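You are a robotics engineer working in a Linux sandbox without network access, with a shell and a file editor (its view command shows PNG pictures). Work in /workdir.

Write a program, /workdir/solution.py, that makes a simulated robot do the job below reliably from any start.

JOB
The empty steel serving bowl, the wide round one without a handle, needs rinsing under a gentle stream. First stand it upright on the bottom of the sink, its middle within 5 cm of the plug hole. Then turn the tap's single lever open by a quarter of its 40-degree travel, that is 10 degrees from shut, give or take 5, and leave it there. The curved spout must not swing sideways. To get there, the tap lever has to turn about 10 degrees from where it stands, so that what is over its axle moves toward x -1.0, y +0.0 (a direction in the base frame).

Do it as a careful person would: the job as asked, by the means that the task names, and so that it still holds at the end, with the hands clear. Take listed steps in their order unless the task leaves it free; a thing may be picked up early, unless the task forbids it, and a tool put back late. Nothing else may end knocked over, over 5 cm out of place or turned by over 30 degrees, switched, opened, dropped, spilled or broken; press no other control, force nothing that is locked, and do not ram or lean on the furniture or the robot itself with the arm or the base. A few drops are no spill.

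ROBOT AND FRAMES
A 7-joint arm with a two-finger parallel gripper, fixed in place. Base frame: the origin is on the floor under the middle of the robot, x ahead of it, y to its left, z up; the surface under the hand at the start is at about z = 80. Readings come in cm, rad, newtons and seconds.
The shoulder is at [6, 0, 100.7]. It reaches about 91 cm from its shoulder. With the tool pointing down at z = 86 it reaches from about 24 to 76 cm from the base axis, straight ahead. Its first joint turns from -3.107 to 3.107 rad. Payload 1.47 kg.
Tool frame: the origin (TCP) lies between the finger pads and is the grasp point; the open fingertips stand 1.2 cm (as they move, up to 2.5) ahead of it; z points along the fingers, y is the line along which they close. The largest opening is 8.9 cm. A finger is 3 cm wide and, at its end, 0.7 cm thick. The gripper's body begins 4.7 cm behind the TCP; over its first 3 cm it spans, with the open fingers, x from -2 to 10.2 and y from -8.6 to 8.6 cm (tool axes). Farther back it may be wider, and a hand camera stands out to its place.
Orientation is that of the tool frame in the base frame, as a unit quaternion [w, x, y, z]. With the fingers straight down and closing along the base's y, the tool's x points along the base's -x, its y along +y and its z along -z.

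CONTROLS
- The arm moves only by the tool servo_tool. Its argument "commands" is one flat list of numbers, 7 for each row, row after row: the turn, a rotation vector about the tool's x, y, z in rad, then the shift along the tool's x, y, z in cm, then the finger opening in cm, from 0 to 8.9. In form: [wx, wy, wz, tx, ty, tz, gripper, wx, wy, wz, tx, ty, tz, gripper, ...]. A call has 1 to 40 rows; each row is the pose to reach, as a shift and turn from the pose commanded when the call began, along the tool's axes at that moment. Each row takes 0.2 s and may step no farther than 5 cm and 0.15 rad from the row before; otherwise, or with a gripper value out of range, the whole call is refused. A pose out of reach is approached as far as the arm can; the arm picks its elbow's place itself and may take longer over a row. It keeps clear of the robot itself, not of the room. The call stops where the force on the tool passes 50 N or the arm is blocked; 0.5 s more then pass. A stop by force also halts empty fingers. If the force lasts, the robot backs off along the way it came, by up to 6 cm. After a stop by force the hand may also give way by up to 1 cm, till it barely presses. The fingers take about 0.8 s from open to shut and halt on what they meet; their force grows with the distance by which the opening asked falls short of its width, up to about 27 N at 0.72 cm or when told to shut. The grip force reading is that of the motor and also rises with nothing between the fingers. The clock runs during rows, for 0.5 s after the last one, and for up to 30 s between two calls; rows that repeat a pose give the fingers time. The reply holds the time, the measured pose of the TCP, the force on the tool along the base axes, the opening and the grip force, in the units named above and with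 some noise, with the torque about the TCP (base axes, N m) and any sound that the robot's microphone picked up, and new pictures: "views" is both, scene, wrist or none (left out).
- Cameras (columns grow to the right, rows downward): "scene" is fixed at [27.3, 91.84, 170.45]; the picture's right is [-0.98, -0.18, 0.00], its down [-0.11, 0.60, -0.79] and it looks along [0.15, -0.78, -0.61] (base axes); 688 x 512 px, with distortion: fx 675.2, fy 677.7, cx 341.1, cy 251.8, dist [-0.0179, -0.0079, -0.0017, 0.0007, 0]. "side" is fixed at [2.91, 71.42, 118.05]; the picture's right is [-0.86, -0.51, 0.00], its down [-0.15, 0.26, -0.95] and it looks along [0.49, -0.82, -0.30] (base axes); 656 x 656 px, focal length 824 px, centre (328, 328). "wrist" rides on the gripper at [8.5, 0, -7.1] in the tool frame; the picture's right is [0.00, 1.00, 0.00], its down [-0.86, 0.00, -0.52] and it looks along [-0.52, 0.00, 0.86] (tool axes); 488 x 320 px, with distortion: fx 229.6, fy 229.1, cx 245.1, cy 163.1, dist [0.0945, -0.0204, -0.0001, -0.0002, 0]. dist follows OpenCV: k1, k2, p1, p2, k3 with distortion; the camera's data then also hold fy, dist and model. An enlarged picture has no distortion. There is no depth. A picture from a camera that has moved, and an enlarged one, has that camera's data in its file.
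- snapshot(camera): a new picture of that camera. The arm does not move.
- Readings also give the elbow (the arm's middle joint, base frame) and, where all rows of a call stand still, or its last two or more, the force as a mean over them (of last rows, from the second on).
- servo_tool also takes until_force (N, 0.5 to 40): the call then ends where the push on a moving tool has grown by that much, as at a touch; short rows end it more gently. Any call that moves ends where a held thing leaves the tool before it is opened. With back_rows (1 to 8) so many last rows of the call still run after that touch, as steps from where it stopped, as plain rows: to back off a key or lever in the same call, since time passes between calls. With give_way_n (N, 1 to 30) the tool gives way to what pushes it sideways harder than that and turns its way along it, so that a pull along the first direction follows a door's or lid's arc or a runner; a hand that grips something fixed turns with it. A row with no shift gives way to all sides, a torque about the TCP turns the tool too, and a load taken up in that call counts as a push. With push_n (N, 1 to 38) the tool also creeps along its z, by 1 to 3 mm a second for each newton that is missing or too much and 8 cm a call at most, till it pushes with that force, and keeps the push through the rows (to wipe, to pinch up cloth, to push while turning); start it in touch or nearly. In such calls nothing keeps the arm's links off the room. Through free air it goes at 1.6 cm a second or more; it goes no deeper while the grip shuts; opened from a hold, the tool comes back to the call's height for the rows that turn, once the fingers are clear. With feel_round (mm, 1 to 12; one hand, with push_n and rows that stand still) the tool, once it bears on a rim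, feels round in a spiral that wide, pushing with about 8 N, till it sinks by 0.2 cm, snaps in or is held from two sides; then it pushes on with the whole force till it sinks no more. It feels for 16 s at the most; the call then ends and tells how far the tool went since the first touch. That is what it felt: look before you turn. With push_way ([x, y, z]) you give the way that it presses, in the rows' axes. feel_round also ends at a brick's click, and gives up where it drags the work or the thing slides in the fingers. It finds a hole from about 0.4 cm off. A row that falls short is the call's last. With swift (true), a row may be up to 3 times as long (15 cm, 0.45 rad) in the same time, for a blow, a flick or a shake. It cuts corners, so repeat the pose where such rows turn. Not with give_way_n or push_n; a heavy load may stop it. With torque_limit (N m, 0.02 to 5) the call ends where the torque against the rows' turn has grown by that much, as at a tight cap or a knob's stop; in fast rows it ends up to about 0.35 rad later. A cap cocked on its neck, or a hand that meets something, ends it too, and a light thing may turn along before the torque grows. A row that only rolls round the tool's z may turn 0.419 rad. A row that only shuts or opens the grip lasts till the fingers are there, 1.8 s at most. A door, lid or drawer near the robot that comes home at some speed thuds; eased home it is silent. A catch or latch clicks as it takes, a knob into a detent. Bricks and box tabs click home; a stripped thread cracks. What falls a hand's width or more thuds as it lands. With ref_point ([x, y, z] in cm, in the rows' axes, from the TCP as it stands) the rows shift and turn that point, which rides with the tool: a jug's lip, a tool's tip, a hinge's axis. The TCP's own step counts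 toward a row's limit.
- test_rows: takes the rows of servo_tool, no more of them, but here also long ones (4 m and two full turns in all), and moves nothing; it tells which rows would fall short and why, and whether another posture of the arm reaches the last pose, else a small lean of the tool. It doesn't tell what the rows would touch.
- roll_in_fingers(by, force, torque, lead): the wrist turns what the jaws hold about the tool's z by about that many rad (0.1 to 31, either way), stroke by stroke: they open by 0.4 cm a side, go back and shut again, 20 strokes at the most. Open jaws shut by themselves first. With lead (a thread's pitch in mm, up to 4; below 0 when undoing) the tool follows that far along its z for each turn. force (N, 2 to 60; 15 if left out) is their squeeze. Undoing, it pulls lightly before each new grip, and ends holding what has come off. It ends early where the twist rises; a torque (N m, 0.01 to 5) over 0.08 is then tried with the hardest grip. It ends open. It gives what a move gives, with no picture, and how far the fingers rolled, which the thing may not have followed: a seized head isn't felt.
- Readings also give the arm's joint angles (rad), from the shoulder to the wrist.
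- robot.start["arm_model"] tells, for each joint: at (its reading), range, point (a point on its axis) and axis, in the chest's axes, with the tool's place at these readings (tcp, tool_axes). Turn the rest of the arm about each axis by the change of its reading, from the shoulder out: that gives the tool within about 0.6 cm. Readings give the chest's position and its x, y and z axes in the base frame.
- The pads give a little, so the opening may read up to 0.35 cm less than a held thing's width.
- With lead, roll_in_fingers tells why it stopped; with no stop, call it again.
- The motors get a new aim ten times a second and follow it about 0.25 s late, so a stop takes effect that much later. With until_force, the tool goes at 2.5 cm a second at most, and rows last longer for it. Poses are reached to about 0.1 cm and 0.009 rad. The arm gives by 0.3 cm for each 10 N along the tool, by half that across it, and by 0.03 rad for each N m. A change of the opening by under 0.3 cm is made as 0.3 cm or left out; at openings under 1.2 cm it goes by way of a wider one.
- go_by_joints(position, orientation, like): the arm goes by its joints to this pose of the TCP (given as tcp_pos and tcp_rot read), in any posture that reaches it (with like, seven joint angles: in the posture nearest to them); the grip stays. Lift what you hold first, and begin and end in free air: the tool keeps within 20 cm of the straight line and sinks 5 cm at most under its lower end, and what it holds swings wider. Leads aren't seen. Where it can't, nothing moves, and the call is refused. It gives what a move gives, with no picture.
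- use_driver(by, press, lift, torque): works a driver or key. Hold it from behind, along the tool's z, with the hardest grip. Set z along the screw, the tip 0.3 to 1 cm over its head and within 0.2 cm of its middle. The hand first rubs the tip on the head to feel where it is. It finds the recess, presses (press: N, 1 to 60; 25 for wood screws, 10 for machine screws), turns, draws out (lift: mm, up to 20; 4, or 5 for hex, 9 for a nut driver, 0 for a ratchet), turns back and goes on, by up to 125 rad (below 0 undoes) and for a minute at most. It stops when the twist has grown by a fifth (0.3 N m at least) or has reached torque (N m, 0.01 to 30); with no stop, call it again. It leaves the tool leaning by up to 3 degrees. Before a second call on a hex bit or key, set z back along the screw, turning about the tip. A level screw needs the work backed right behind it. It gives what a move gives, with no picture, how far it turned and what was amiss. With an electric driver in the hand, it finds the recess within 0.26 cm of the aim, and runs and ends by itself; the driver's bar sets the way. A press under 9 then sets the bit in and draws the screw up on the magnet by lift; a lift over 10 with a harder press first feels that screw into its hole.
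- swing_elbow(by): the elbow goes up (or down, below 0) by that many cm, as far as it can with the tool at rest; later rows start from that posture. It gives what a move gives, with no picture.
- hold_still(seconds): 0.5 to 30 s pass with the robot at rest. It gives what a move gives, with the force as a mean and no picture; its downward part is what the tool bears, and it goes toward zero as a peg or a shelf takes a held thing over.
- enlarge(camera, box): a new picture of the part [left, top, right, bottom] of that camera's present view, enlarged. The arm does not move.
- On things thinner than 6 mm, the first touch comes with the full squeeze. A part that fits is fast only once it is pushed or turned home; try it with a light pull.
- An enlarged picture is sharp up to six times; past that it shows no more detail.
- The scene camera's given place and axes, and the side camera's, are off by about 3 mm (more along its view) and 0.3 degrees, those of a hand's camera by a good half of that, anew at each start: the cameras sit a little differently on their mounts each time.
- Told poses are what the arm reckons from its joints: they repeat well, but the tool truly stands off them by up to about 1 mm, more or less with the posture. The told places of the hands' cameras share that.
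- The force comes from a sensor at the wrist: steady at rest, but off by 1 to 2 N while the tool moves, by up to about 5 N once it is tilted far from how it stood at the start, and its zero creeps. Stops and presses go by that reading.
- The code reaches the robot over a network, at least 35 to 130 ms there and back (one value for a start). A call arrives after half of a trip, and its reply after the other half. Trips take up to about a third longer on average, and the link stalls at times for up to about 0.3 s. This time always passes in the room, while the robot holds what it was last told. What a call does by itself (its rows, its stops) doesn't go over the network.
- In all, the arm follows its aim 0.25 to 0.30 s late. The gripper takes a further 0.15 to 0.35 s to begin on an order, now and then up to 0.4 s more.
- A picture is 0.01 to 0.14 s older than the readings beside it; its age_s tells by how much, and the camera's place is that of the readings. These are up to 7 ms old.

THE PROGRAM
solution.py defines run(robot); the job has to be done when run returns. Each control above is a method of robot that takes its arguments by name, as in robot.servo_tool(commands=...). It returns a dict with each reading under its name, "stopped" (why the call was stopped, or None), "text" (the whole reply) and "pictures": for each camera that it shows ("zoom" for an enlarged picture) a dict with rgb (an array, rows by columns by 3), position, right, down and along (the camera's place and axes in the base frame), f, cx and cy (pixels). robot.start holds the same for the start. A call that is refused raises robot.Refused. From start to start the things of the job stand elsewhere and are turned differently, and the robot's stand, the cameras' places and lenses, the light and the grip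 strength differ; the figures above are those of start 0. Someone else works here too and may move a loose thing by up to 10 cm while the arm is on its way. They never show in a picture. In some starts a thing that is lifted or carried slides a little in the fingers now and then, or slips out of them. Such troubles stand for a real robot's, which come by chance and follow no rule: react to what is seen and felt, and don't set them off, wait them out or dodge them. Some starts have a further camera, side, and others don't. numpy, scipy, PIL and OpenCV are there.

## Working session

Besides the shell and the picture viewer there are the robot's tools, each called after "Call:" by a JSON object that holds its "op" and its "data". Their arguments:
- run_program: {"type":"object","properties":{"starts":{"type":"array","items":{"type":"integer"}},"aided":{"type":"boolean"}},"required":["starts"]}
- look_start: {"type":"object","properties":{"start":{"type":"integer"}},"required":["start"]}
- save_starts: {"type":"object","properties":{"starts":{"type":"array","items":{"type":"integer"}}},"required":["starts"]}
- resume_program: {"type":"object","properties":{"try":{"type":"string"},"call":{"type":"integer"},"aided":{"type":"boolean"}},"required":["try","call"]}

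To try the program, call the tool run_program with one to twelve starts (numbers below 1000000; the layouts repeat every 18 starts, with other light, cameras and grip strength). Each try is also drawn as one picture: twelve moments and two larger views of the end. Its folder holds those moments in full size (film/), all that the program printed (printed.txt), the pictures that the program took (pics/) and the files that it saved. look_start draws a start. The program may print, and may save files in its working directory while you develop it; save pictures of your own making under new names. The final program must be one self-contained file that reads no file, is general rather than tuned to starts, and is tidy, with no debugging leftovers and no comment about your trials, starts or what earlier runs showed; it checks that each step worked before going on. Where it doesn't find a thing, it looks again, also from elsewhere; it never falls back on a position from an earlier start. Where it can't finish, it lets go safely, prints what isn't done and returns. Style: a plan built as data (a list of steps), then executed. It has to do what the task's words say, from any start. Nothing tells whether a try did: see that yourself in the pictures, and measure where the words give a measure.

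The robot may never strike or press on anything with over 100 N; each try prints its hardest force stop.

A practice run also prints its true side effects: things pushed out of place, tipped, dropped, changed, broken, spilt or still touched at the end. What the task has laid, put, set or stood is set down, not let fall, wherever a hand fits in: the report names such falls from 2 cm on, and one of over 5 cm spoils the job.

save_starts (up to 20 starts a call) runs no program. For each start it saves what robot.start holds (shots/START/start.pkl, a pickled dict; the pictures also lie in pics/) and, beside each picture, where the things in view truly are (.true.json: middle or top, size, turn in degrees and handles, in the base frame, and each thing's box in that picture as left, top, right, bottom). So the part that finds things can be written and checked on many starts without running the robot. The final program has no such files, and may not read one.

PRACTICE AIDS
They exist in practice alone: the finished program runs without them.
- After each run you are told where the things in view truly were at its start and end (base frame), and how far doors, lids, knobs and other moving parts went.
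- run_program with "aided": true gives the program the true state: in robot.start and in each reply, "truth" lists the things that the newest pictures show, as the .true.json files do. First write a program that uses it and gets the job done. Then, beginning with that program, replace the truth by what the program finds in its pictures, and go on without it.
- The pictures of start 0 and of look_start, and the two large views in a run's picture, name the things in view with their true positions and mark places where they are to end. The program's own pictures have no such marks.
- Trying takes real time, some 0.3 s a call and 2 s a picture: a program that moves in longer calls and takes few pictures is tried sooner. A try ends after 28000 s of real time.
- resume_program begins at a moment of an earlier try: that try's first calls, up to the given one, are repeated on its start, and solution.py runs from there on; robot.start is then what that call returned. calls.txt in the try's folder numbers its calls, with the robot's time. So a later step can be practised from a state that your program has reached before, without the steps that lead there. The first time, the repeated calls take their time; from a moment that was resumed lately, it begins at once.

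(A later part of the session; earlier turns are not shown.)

View /workdir/runs/012_start203/film.png

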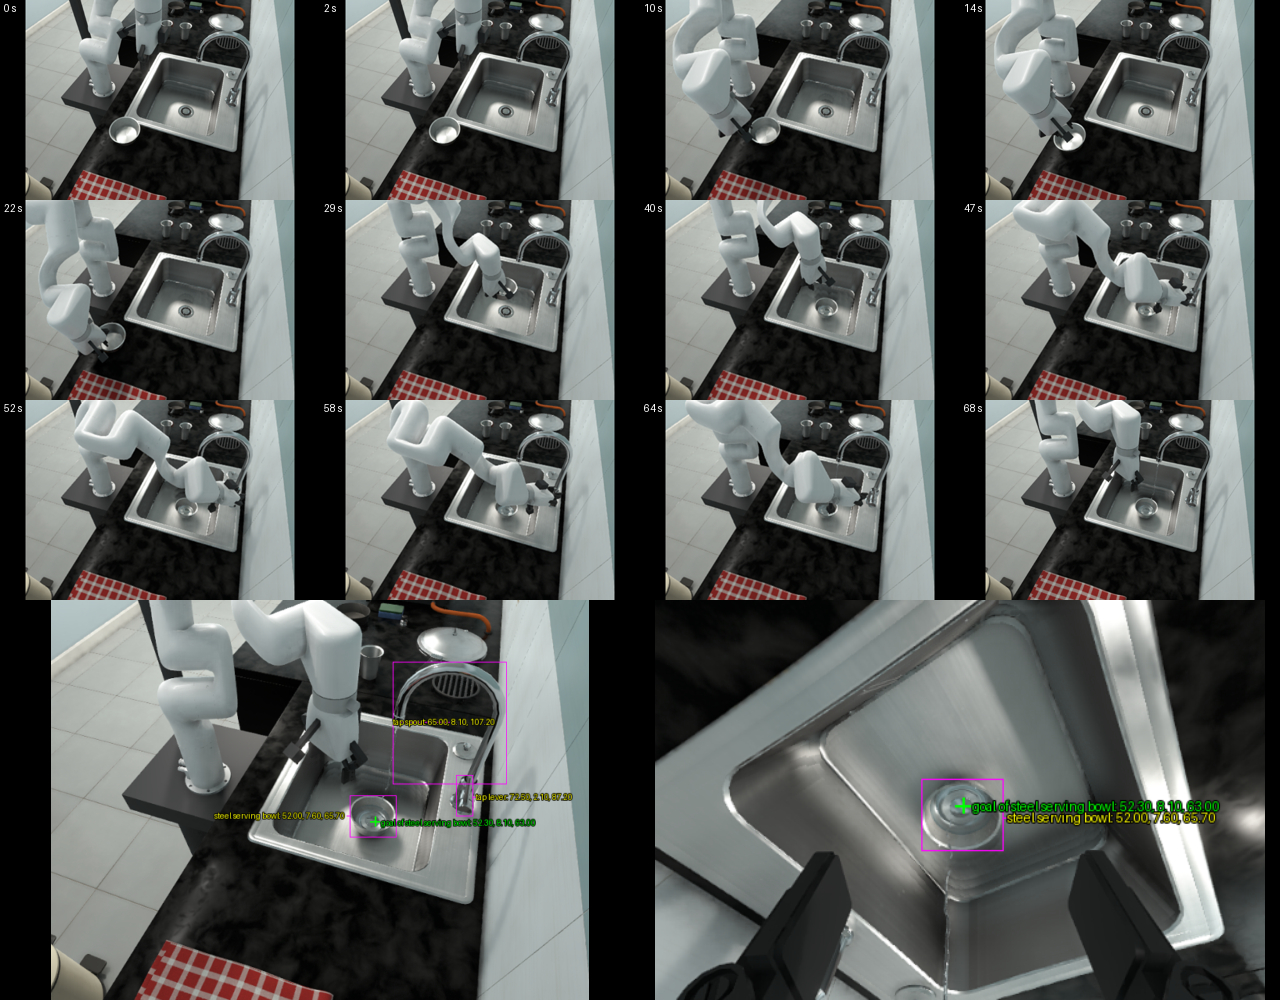

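Call:
{"op": "run_program", "data": {"starts": [212,213,214,215,216,217,218,219,220,221,222,223]}}

```text
start 212: the program ran to its end; ended at 59 s after 37 calls; force stops 0; side effects: none; picture: runs/013_start212/film.png
truly, at the start (base frame, cm): steel serving bowl middle [52.0, -26.4, 82.7], turned 144.0 degrees; sink bowl inside top [49.3, 13.1, 63.0], turned -90.0 degrees; tap lever middle [72.8, 7.1, 87.2], turned to 0.0 degrees (shut 0.0, open 40.0); tap spout middle [65.0, 13.1, 107.2], turned to 0.0 degrees (shut 0.0, open 60.0); tea towel middle [39.8, -50.5, 80.3], its own corners [[22.7, -39.6, 80.1], [22.9, -40.1, 80.3], [23.6, -40.0, 80.4], [24.0, -39.9, 80.6]], 26% lying open; sponge middle [68.8, -46.6, 81.6]
truly, at the end (base frame, cm): steel serving bowl middle [52.0, 13.0, 65.7], turned -160.0 degrees; sink bowl inside top [49.3, 13.1, 63.0], turned -90.0 degrees; tap lever middle [72.5, 7.1, 87.2], turned to 9.8 degrees (shut 0.0, open 40.0); tap spout middle [65.0, 13.1, 107.2], turned to 0.0 degrees (shut 0.0, open 60.0)
truly, parts that move: tap lever turns from 0 (shut) to 40 (open) degrees: 0 at the start, 0 to 9.8 on the way, 9.8 at the end; tap spout turns from 0 (shut) to 60 (open) degrees: 0 at the start, 0 to 0 on the way, 0 at the end
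The bowl stands upright, 0.4 cm from the plug hole.
The lever stands 9.5 degrees open.
The bowl stands upright, 0.3 cm from the plug hole.
The job is done.

start 213: the program ran to its end; ended at 62 s after 38 calls; force stops 0; side effects: none; picture: runs/013_start213/film.png
truly, at the start (base frame, cm): steel serving bowl middle [25.2, -19.0, 82.7], turned -44.0 degrees; sink bowl inside top [49.3, 18.1, 63.0], turned -90.0 degrees; tap lever middle [72.8, 12.1, 87.2], turned to 0.0 degrees (shut 0.0, open 40.0); tap spout middle [65.0, 18.1, 107.2], turned to 0.0 degrees (shut 0.0, open 60.0)
truly, at the end (base frame, cm): steel serving bowl middle [51.9, 17.9, 65.7], turned -135.0 degrees; sink bowl inside top [49.3, 18.1, 63.0], turned -90.0 degrees; tap lever middle [72.5, 12.1, 87.2], turned to 10.1 degrees (shut 0.0, open 40.0); tap spout middle [65.0, 18.1, 107.2], turned to -0.0 degrees (shut 0.0, open 60.0)
truly, parts that move: tap lever turns from 0 (shut) to 40 (open) degrees: 0 at the start, 0 to 10.1 on the way, 10.1 at the end; tap spout turns from 0 (shut) to 60 (open) degrees: 0 at the start, 0 to 0 on the way, -0 at the end; sink unit cupboard door turns from 0 (shut) to 94 (open) degrees: 0 at the start, 0 to 0 on the way, 0 at the end; right sink unit sink cupboard door turns from 0 (shut) to 94 (open) degrees: 0 at the start, 0 to 0 on the way, 0 at the end
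The bowl stands upright, 0.6 cm from the plug hole.
The lever stands 10.0 degrees open.
The bowl stands upright, 0.7 cm from the plug hole.
The job is done.

start 214: the program ran to its end; ended at 67 s after 47 calls; force stops 0; side effects: none; picture: runs/013_start214/film.png
truly, at the start (base frame, cm): steel serving bowl middle [47.5, -27.1, 82.7], turned 28.0 degrees; sink bowl inside top [54.3, 13.1, 63.0], turned -90.0 degrees; tap lever middle [77.8, 7.1, 87.2], turned to 0.0 degrees (shut 0.0, open 40.0); tap spout middle [70.0, 13.1, 107.2], turned to 0.0 degrees (shut 0.0, open 60.0)
truly, at the end (base frame, cm): steel serving bowl middle [57.0, 12.9, 65.7], turned 60.0 degrees; sink bowl inside top [54.3, 13.1, 63.0], turned -90.0 degrees; tap lever middle [77.5, 7.1, 87.2], turned to 10.2 degrees (shut 0.0, open 40.0); tap spout middle [70.0, 13.1, 107.2], turned to -0.0 degrees (shut 0.0, open 60.0)
truly, parts that move: tap lever turns from 0 (shut) to 40 (open) degrees: 0 at the start, 0 to 10.2 on the way, 10.2 at the end; tap spout turns from 0 (shut) to 60 (open) degrees: 0 at the start, 0 to 0 on the way, -0 at the end
Could not reach for the bowl: it is no longer where it was seen.
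The bowl stands upright, 0.6 cm from the plug hole.
The lever stands 10.5 degrees open.
The bowl stands upright, 0.4 cm from the plug hole.
The job is done.

start 215: the program ran to its end; ended at 60 s after 38 calls; force stops 0; side effects: none; picture: runs/013_start215/film.png
truly, at the start (base frame, cm): steel serving bowl middle [68.6, -20.8, 82.7], turned -33.0 degrees; sink bowl inside top [49.3, 18.1, 63.0], turned -90.0 degrees; tap lever middle [72.8, 12.1, 87.2], turned to 0.0 degrees (shut 0.0, open 40.0); tap spout middle [65.0, 18.1, 107.2], turned to 0.0 degrees (shut 0.0, open 60.0)
truly, at the end (base frame, cm): steel serving bowl middle [52.3, 17.8, 65.7], turned -3.0 degrees; sink bowl inside top [49.3, 18.1, 63.0], turned -90.0 degrees; tap lever middle [72.5, 12.1, 87.2], turned to 10.1 degrees (shut 0.0, open 40.0); tap spout middle [65.0, 18.1, 107.2], turned to -0.0 degrees (shut 0.0, open 60.0)
truly, parts that move: tap lever turns from 0 (shut) to 40 (open) degrees: 0 at the start, 0 to 10.1 on the way, 10.1 at the end; tap spout turns from 0 (shut) to 60 (open) degrees: 0 at the start, 0 to 0 on the way, -0 at the end; right sink unit sink cupboard door turns from 0 (shut) to 94 (open) degrees: 0 at the start, 0 to 0 on the way, 0 at the end; left sink unit sink cupboard door turns from 0 (shut) to 94 (open) degrees: 0 at the start, 0 to 0 on the way, 0 at the end
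The bowl stands upright, 0.2 cm from the plug hole.
The lever stands 10.0 degrees open.
The bowl stands upright, 0.2 cm from the plug hole.
The job is done.

start 216: the program ran to its end; ended at 57 s after 37 calls; force stops 0; side effects: none; picture: runs/013_start216/film.png
truly, at the start (base frame, cm): steel serving bowl middle [42.9, -32.9, 82.7], turned 41.0 degrees; sink bowl inside top [49.3, 8.1, 63.0], turned -90.0 degrees; tap lever middle [72.8, 2.2, 87.2], turned to 0.0 degrees (shut 0.0, open 40.0); tap spout middle [65.0, 8.1, 107.2], turned to 0.0 degrees (shut 0.0, open 60.0)
truly, at the end (base frame, cm): steel serving bowl middle [52.0, 8.4, 65.7], turned 97.0 degrees; sink bowl inside top [49.3, 8.1, 63.0], turned -90.0 degrees; tap lever middle [72.4, 2.2, 87.1], turned to 10.7 degrees (shut 0.0, open 40.0); tap spout middle [65.0, 8.1, 107.2], turned to -0.0 degrees (shut 0.0, open 60.0); plug middle [72.2, 27.1, 81.6], turned -90.0 degrees
truly, parts that move: tap lever turns from 0 (shut) to 40 (open) degrees: 0 at the start, 0 to 10.7 on the way, 10.7 at the end; tap spout turns from 0 (shut) to 60 (open) degrees: 0 at the start, 0 to 0 on the way, -0 at the end; sink unit cupboard door turns from 0 (shut) to 94 (open) degrees: 0 at the start, 0 to 0 on the way, 0 at the end; left sink unit sink cupboard door turns from 0 (shut) to 94 (open) degrees: 0 at the start, 0 to 0 on the way, 0 at the end
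The bowl stands upright, 0.5 cm from the plug hole.
The lever stands 11.5 degrees open.
The bowl stands upright, 0.5 cm from the plug hole.
The job is done.

start 217: the program ran to its end; ended at 58 s after 37 calls; force stops 0; side effects: none; picture: runs/013_start217/film.png
truly, at the start (base frame, cm): steel serving bowl middle [26.3, -17.3, 82.7], turned -180.0 degrees; sink bowl inside top [49.3, 18.1, 63.0], turned -90.0 degrees; tap lever middle [72.8, 12.1, 87.2], turned to 0.0 degrees (shut 0.0, open 40.0); tap spout middle [65.0, 18.1, 107.2], turned to 0.0 degrees (shut 0.0, open 60.0); steel tumbler middle [38.0, 65.0, 84.7], turned -90.0 degrees
truly, at the end (base frame, cm): steel serving bowl middle [52.2, 17.9, 65.7], turned 90.0 degrees; sink bowl inside top [49.3, 18.1, 63.0], turned -90.0 degrees; tap lever middle [72.5, 12.1, 87.2], turned to 9.9 degrees (shut 0.0, open 40.0); tap spout middle [65.0, 18.1, 107.2], turned to -0.0 degrees (shut 0.0, open 60.0)
truly, parts that move: tap lever turns from 0 (shut) to 40 (open) degrees: 0 at the start, 0 to 9.9 on the way, 9.9 at the end; tap spout turns from 0 (shut) to 60 (open) degrees: 0 at the start, 0 to 0 on the way, -0 at the end; sink unit cupboard door turns from 0 (shut) to 94 (open) degrees: 0 at the start, 0 to 0 on the way, 0 at the end; right sink unit sink cupboard door turns from 0 (shut) to 94 (open) degrees: 0 at the start, 0 to 0 on the way, 0 at the end; left sink unit sink cupboard door turns from 0 (shut) to 94 (open) degrees: 0 at the start, 0 to 0 on the way, 0 at the end
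The bowl stands upright, 0.3 cm from the plug hole.
The lever stands 10.0 degrees open.
The bowl stands upright, 0.6 cm from the plug hole.
The job is done.

start 218: the program ran to its end; ended at 67 s after 47 calls; force stops 0; side effects: none; picture: runs/013_start218/film.png
truly, at the start (base frame, cm): steel serving bowl middle [30.7, -15.9, 82.7], turned 44.0 degrees; sink bowl inside top [54.3, 18.1, 63.0], turned -90.0 degrees; tap lever middle [77.8, 12.1, 87.2], turned to 0.0 degrees (shut 0.0, open 40.0); tap spout middle [70.0, 18.1, 107.2], turned to 0.0 degrees (shut 0.0, open 60.0); tea towel middle [44.8, -45.5, 80.3], its own corners [[27.7, -34.6, 80.1], [27.9, -35.1, 80.3], [28.6, -35.0, 80.4], [29.0, -34.9, 80.6]], 26% lying open
truly, at the end (base frame, cm): steel serving bowl middle [56.9, 17.9, 65.7], turned -16.0 degrees; sink bowl inside top [54.3, 18.1, 63.0], turned -90.0 degrees; tap lever middle [77.5, 12.1, 87.2], turned to 10.2 degrees (shut 0.0, open 40.0); tap spout middle [70.0, 18.1, 107.2], turned to 0.0 degrees (shut 0.0, open 60.0)
truly, parts that move: tap lever turns from 0 (shut) to 40 (open) degrees: 0 at the start, 0 to 10.2 on the way, 10.2 at the end; tap spout turns from 0 (shut) to 60 (open) degrees: 0 at the start, 0 to 0 on the way, 0 at the end; sink unit cupboard door turns from 0 (shut) to 94 (open) degrees: 0 at the start, 0 to 0 on the way, 0 at the end; right sink unit sink cupboard door turns from 0 (shut) to 94 (open) degrees: 0 at the start, 0 to 0 on the way, 0 at the end; left sink unit sink cupboard door turns from 0 (shut) to 94 (open) degrees: 0 at the start, 0 to 0 on the way, 0 at the end
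Could not reach for the bowl: it is no longer where it was seen.
The bowl stands upright, 0.5 cm from the plug hole.
The lever stands 10.0 degrees open.
The bowl stands upright, 0.6 cm from the plug hole.
The job is done.

start 219: the program ran to its end; ended at 55 s after 37 calls; force stops 0; side effects: none; picture: runs/013_start219/film.png
truly, at the start (base frame, cm): steel serving bowl middle [19.2, -53.0, 82.7], turned -33.0 degrees; sink bowl inside top [47.7, -29.1, 63.0], turned -135.0 degrees; tap lever middle [60.1, -49.9, 87.2], turned to 0.0 degrees (shut 0.0, open 40.0); tap spout middle [58.8, -40.2, 107.2], turned to 0.0 degrees (shut 0.0, open 60.0)
truly, at the end (base frame, cm): steel serving bowl middle [49.5, -31.4, 65.7], turned 57.0 degrees; sink bowl inside top [47.7, -29.1, 63.0], turned -135.0 degrees; tap lever middle [59.9, -49.7, 87.2], turned to 9.3 degrees (shut 0.0, open 40.0); tap spout middle [58.8, -40.2, 107.2], turned to 0.0 degrees (shut 0.0, open 60.0)
truly, parts that move: tap lever turns from 0 (shut) to 40 (open) degrees: 0 at the start, 0 to 9.3 on the way, 9.3 at the end; tap spout turns from 0 (shut) to 60 (open) degrees: 0 at the start, 0 to 0 on the way, 0 at the end; right sink unit sink cupboard door turns from 0 (shut) to 94 (open) degrees: 0 at the start, 0 to 0 on the way, 0 at the end; left sink unit sink cupboard door turns from 0 (shut) to 94 (open) degrees: 0 at the start, 0 to 0 on the way, 0 at the end
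The bowl stands upright, 0.3 cm from the plug hole.
The lever stands 9.5 degrees open.
The bowl stands upright, 0.5 cm from the plug hole.
The job is done.

start 220: the program ran to its end; ended at 58 s after 37 calls; force stops 0; side effects: none; picture: runs/013_start220/film.png
truly, at the start (base frame, cm): steel serving bowl middle [29.7, 1.6, 82.7], turned -102.0 degrees; sink bowl inside top [54.3, 38.1, 63.0], turned -90.0 degrees; tap lever middle [77.8, 32.1, 87.2], turned to 0.0 degrees (shut 0.0, open 40.0); tap spout middle [70.0, 38.1, 107.2], turned to 0.0 degrees (shut 0.0, open 60.0); tea towel middle [44.8, -25.5, 80.3], its own corners [[27.7, -14.6, 80.1], [27.9, -15.1, 80.3], [28.6, -15.0, 80.4], [29.1, -14.9, 80.6]], 26% lying open; sponge middle [73.8, -21.6, 81.6]
truly, at the end (base frame, cm): steel serving bowl middle [57.3, 37.7, 65.7], turned 138.0 degrees; sink bowl inside top [54.3, 38.1, 63.0], turned -90.0 degrees; tap lever middle [77.5, 32.1, 87.2], turned to 9.7 degrees (shut 0.0, open 40.0); tap spout middle [70.0, 38.1, 107.2], turned to -0.0 degrees (shut 0.0, open 60.0)
truly, parts that move: tap lever turns from 0 (shut) to 40 (open) degrees: 0 at the start, 0 to 9.7 on the way, 9.7 at the end; tap spout turns from 0 (shut) to 60 (open) degrees: 0 at the start, 0 to 0 on the way, -0 at the end; sink unit cupboard door turns from 0 (shut) to 94 (open) degrees: 0 at the start, 0 to 0 on the way, 0 at the end; right sink unit sink cupboard door turns from 0 (shut) to 94 (open) degrees: 0 at the start, 0 to 0 on the way, 0 at the end; left sink unit sink cupboard door turns from 0 (shut) to 94 (open) degrees: 0 at the start, 0 to 0 on the way, 0 at the end
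The bowl stands upright, 0.3 cm from the plug hole.
The lever stands 9.5 degrees open.
The bowl stands upright, 0.2 cm from the plug hole.
The job is done.

start 221: the program ran to its end; ended at 60 s after 38 calls; force stops 0; side effects: none; picture: runs/013_start221/film.png
truly, at the start (base frame, cm): steel serving bowl middle [32.1, -25.7, 82.7], turned -58.0 degrees; sink bowl inside top [49.3, 8.1, 63.0], turned -90.0 degrees; tap lever middle [72.8, 2.1, 87.2], turned to 0.0 degrees (shut 0.0, open 40.0); tap spout middle [65.0, 8.1, 107.2], turned to 0.0 degrees (shut 0.0, open 60.0)
truly, at the end (base frame, cm): steel serving bowl middle [52.3, 8.1, 65.7], turned -59.0 degrees; sink bowl inside top [49.3, 8.1, 63.0], turned -90.0 degrees; tap lever middle [72.5, 2.1, 87.2], turned to 10.2 degrees (shut 0.0, open 40.0); tap spout middle [65.0, 8.1, 107.2], turned to -0.0 degrees (shut 0.0, open 60.0)
truly, parts that move: tap lever turns from 0 (shut) to 40 (open) degrees: 0 at the start, 0 to 10.2 on the way, 10.2 at the end; tap spout turns from 0 (shut) to 60 (open) degrees: 0 at the start, 0 to 0 on the way, -0 at the end; sink unit cupboard door turns from 0 (shut) to 94 (open) degrees: 0 at the start, 0 to 0 on the way, 0 at the end; right sink unit sink cupboard door turns from 0 (shut) to 94 (open) degrees: 0 at the start, 0 to 0 on the way, 0 at the end; left sink unit sink cupboard door turns from 0 (shut) to 94 (open) degrees: 0 at the start, 0 to 0 on the way, 0 at the end
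The bowl stands upright, 0.4 cm from the plug hole.
The lever stands 11.5 degrees open.
The bowl stands upright, 0.3 cm from the plug hole.
The job is done.

start 222: the program ran to its end; ended at 60 s after 37 calls; force stops 0; side effects: none; picture: runs/013_start222/film.png
truly, at the start (base frame, cm): steel serving bowl middle [28.8, -25.7, 82.7], turned 161.0 degrees; sink bowl inside top [49.3, 8.1, 63.0], turned -90.0 degrees; tap lever middle [72.8, 2.1, 87.2], turned to 0.0 degrees (shut 0.0, open 40.0); tap spout middle [65.0, 8.1, 107.2], turned to 0.0 degrees (shut 0.0, open 60.0)
truly, at the end (base frame, cm): steel serving bowl middle [52.2, 7.5, 65.7], turned 105.0 degrees; sink bowl inside top [49.3, 8.1, 63.0], turned -90.0 degrees; tap lever middle [72.5, 2.1, 87.2], turned to 9.4 degrees (shut 0.0, open 40.0); tap spout middle [65.0, 8.1, 107.2], turned to 0.0 degrees (shut 0.0, open 60.0)
truly, parts that move: tap lever turns from 0 (shut) to 40 (open) degrees: 0 at the start, 0 to 9.4 on the way, 9.4 at the end; tap spout turns from 0 (shut) to 60 (open) degrees: 0 at the start, 0 to 0 on the way, 0 at the end; right sink unit sink cupboard door turns from 0 (shut) to 94 (open) degrees: 0 at the start, 0 to 0 on the way, 0 at the end; left sink unit sink cupboard door turns from 0 (shut) to 94 (open) degrees: 0 at the start, 0 to 0 on the way, 0 at the end
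The bowl stands upright, 0.3 cm from the plug hole.
The lever stands 9.5 degrees open.
The bowl stands upright, 0.4 cm from the plug hole.
The job is done.

start 223: the program ran to its end; ended at 56 s after 37 calls; force stops 0; side effects: none; picture: runs/013_start223/film.png
truly, at the start (base frame, cm): steel serving bowl middle [1.7, -44.1, 82.7], turned 166.0 degrees; sink bowl inside top [40.6, -29.1, 63.0], turned -135.0 degrees; tap lever middle [53.0, -49.9, 87.2], turned to 0.0 degrees (shut 0.0, open 40.0); tap spout middle [51.7, -40.2, 107.2], turned to 0.0 degrees (shut 0.0, open 60.0); plug middle [70.2, -31.9, 81.6], turned -135.0 degrees
truly, at the end (base frame, cm): steel serving bowl middle [42.8, -31.5, 65.7], turned -135.0 degrees; sink bowl inside top [40.6, -29.1, 63.0], turned -135.0 degrees; tap lever middle [52.8, -49.7, 87.2], turned to 10.4 degrees (shut 0.0, open 40.0); tap spout middle [51.7, -40.2, 107.2], turned to -0.0 degrees (shut 0.0, open 60.0)
truly, parts that move: tap lever turns from 0 (shut) to 40 (open) degrees: 0 at the start, 0 to 10.4 on the way, 10.4 at the end; tap spout turns from 0 (shut) to 60 (open) degrees: 0 at the start, 0 to 0 on the way, -0 at the end
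The bowl stands upright, 0.1 cm from the plug hole.
The lever stands 10.5 degrees open.
The bowl stands upright, 0.8 cm from the plug hole.
The job is done.
```

View /workdir/runs/013_start214/film.png

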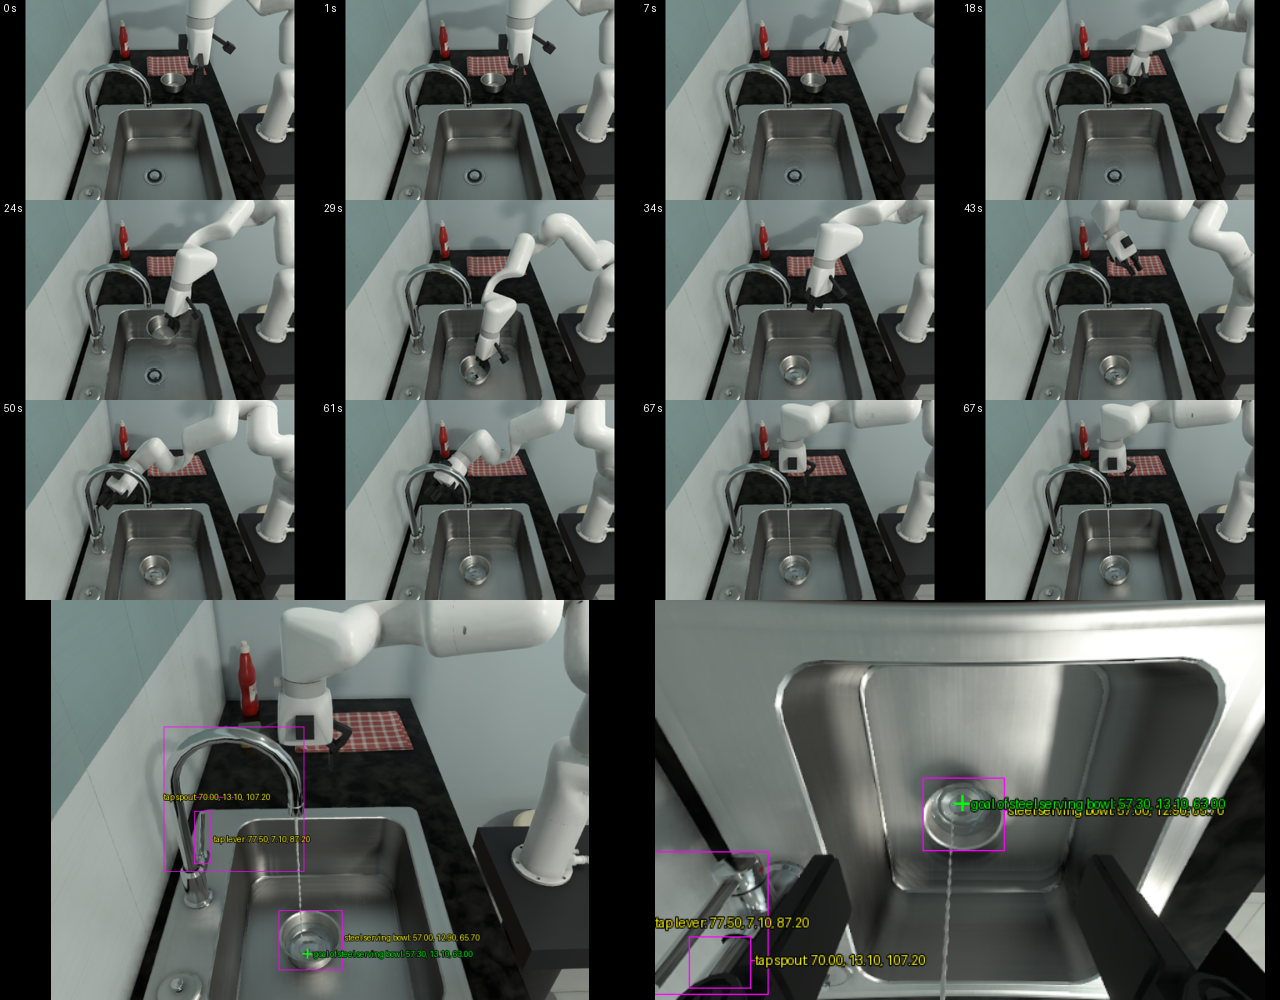

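View /workdir/runs/013_start218/film.png

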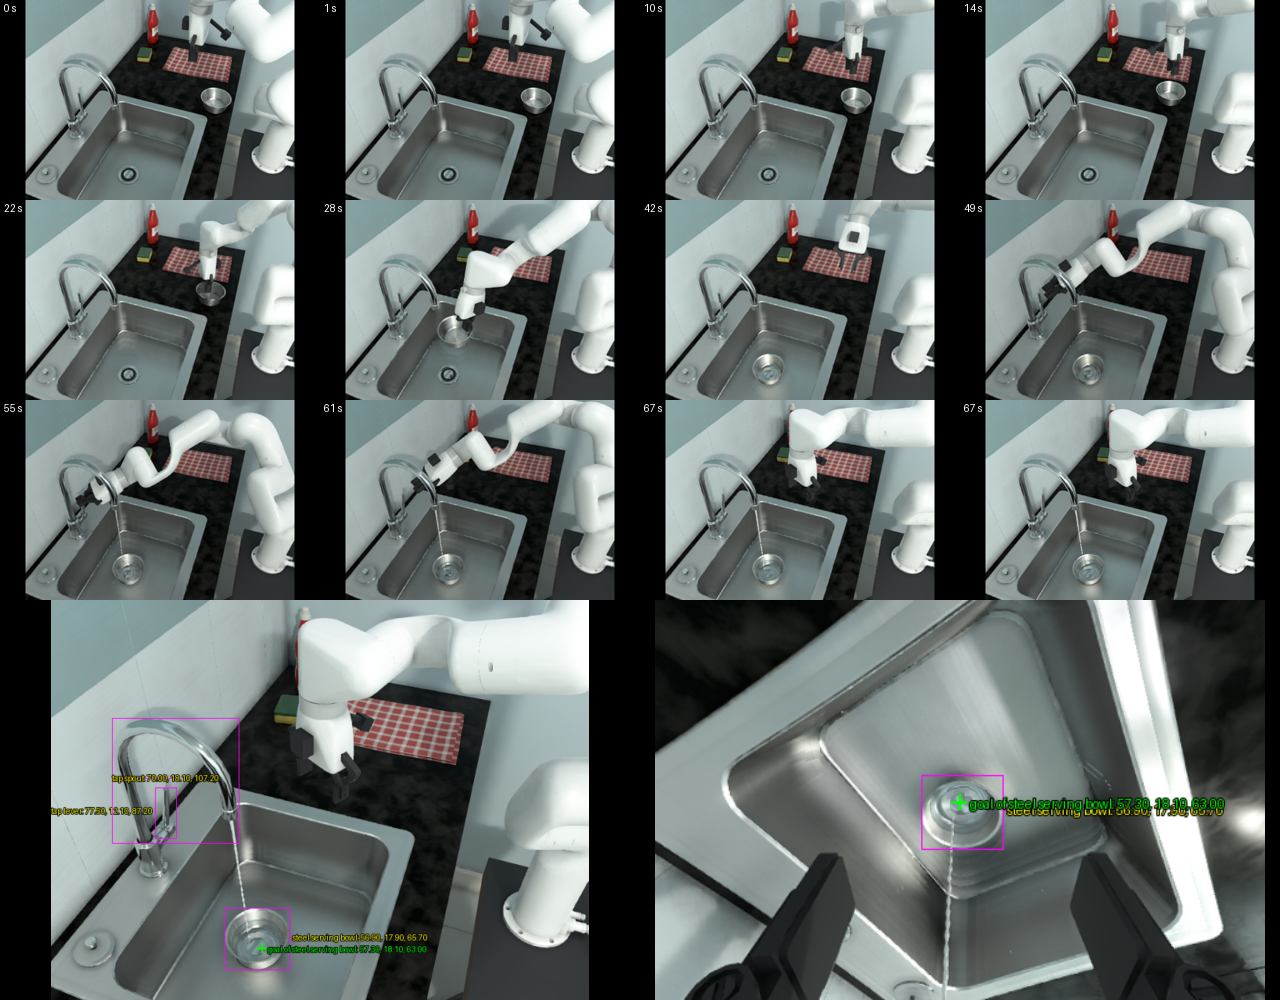

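```bash
cd /workdir; md5sum solution.py; for d in runs/012_* runs/013_*; do echo "$d: $(tr '\n' '|' < $d/printed.txt)"; done; grep -n "#" solution.py | head -80
```

```text
75dd625ca802985ed165cc490131f45f  solution.py
runs/012_start200: The bowl stands upright, 0.2 cm from the plug hole.|The lever stands 10.0 degrees open.|The bowl stands upright, 0.6 cm from the plug hole.|The job is done.|
runs/012_start201: The bowl stands upright, 0.3 cm from the plug hole.|The lever stands 9.5 degrees open.|The bowl stands upright, 0.7 cm from the plug hole.|The job is done.|
runs/012_start202: The bowl stands upright, 0.2 cm from the plug hole.|The lever stands 9.5 degrees open.|The bowl stands upright, 0.2 cm from the plug hole.|The job is done.|
runs/012_start203: Could not reach for the bowl: it is no longer where it was seen.|The bowl stands upright, 0.2 cm from the plug hole.|The lever stands 9.0 degrees open.|The bowl stands upright, 0.5 cm from the plug hole.|The job is done.|
runs/012_start204: The bowl stands upright, 0.4 cm from the plug hole.|The lever stands 9.5 degrees open.|The bowl stands upright, 0.5 cm from the plug hole.|The job is done.|
runs/012_start205: The bowl stands upright, 0.4 cm from the plug hole.|The lever stands 10.5 degrees open.|The bowl stands upright, 0.4 cm from the plug hole.|The job is done.|
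runs/012_start206: The bowl stands upright, 0.2 cm from the plug hole.|The lever stands 8.0 degrees open.|The bowl stands upright, 0.2 cm from the plug hole.|The job is done.|
runs/012_start207: The bowl stands upright, 0.2 cm from the plug hole.|The lever stands 9.5 degrees open.|The bowl stands upright, 0.2 cm from the plug hole.|The job is done.|
runs/012_start208: The bowl stands upright, 0.3 cm from the plug hole.|The lever stands 10.0 degrees open.|The bowl stands upright, 0.7 cm from the plug hole.|The job is done.|
runs/012_start209: The bowl stands upright, 0.0 cm from the plug hole.|The lever stands 9.0 degrees open.|The bowl stands upright, 0.1 cm from the plug hole.|The job is done.|
runs/012_start210: The bowl stands upright, 0.4 cm from the plug hole.|The lever stands 10.0 degrees open.|The bowl stands upright, 0.4 cm from the plug hole.|The job is done.|
runs/012_start211: The bowl stands upright, 0.4 cm from the plug hole.|The lever stands 10.0 degrees open.|The bowl stands upright, 0.4 cm from the plug hole.|The job is done.|
runs/013_start212: The bowl stands upright, 0.4 cm from the plug hole.|The lever stands 9.5 degrees open.|The bowl stands upright, 0.3 cm from the plug hole.|The job is done.|
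runs/013_start213: The bowl stands upright, 0.6 cm from the plug hole.|The lever stands 10.0 degrees open.|The bowl stands upright, 0.7 cm from the plug hole.|The job is done.|
runs/013_start214: Could not reach for the bowl: it is no longer where it was seen.|The bowl stands upright, 0.6 cm from the plug hole.|The lever stands 10.5 degrees open.|The bowl stands upright, 0.4 cm from the plug hole.|The job is done.|
runs/013_start215: The bowl stands upright, 0.2 cm from the plug hole.|The lever stands 10.0 degrees open.|The bowl stands upright, 0.2 cm from the plug hole.|The job is done.|
runs/013_start216: The bowl stands upright, 0.5 cm from the plug hole.|The lever stands 11.5 degrees open.|The bowl stands upright, 0.5 cm from the plug hole.|The job is done.|
runs/013_start217: The bowl stands upright, 0.3 cm from the plug hole.|The lever stands 10.0 degrees open.|The bowl stands upright, 0.6 cm from the plug hole.|The job is done.|
runs/013_start218: Could not reach for the bowl: it is no longer where it was seen.|The bowl stands upright, 0.5 cm from the plug hole.|The lever stands 10.0 degrees open.|The bowl stands upright, 0.6 cm from the plug hole.|The job is done.|
runs/013_start219: The bowl stands upright, 0.3 cm from the plug hole.|The lever stands 9.5 degrees open.|The bowl stands upright, 0.5 cm from the plug hole.|The job is done.|
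runs/013_start220: The bowl stands upright, 0.3 cm from the plug hole.|The lever stands 9.5 degrees open.|The bowl stands upright, 0.2 cm from the plug hole.|The job is done.|
runs/013_start221: The bowl stands upright, 0.4 cm from the plug hole.|The lever stands 11.5 degrees open.|The bowl stands upright, 0.3 cm from the plug hole.|The job is done.|
runs/013_start222: The bowl stands upright, 0.3 cm from the plug hole.|The lever stands 9.5 degrees open.|The bowl stands upright, 0.4 cm from the plug hole.|The job is done.|
runs/013_start223: The bowl stands upright, 0.1 cm from the plug hole.|The lever stands 10.5 degrees open.|The bowl stands upright, 0.8 cm from the plug hole.|The job is done.|
19:# What counts as done; the tolerances leave room for errors of measurement.
22:# The sink unit, in the sink's frame.
34:# The bowl.
37:# How the hand takes them: the TCP's place on the bowl's wall and along the lever, and openings.
41:GRIP_PLAY = 0.8 * DEG  # The pads and the arm give by this much before the lever follows.
79:# ---------------------------------------------------------------- seeing
128:# Chrome shows streaks along the whole width of the rod, and the wall beside it shows none.
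278:# ---------------------------------------------------------------- poses and routes
282:# Spheres (x, y, z, radius) round the fingers, the gripper, its camera and the flange, in tool axes.
287:# Spheres round the forearm: (along joint 5, along joint 6, radius), from the wrist's middle.
556:# ---------------------------------------------------------------- the steps
571:    # The sink
615:    # The bowl
629:            # Steel on steel is fainter still, and a closer look in the basin does no harm.
686:            self.straddle_wall()  # From so near little of the rim shows: ask the higher view.
734:    # The lever
795:    # Getting clear
833:# ---------------------------------------------------------------- the plan
```

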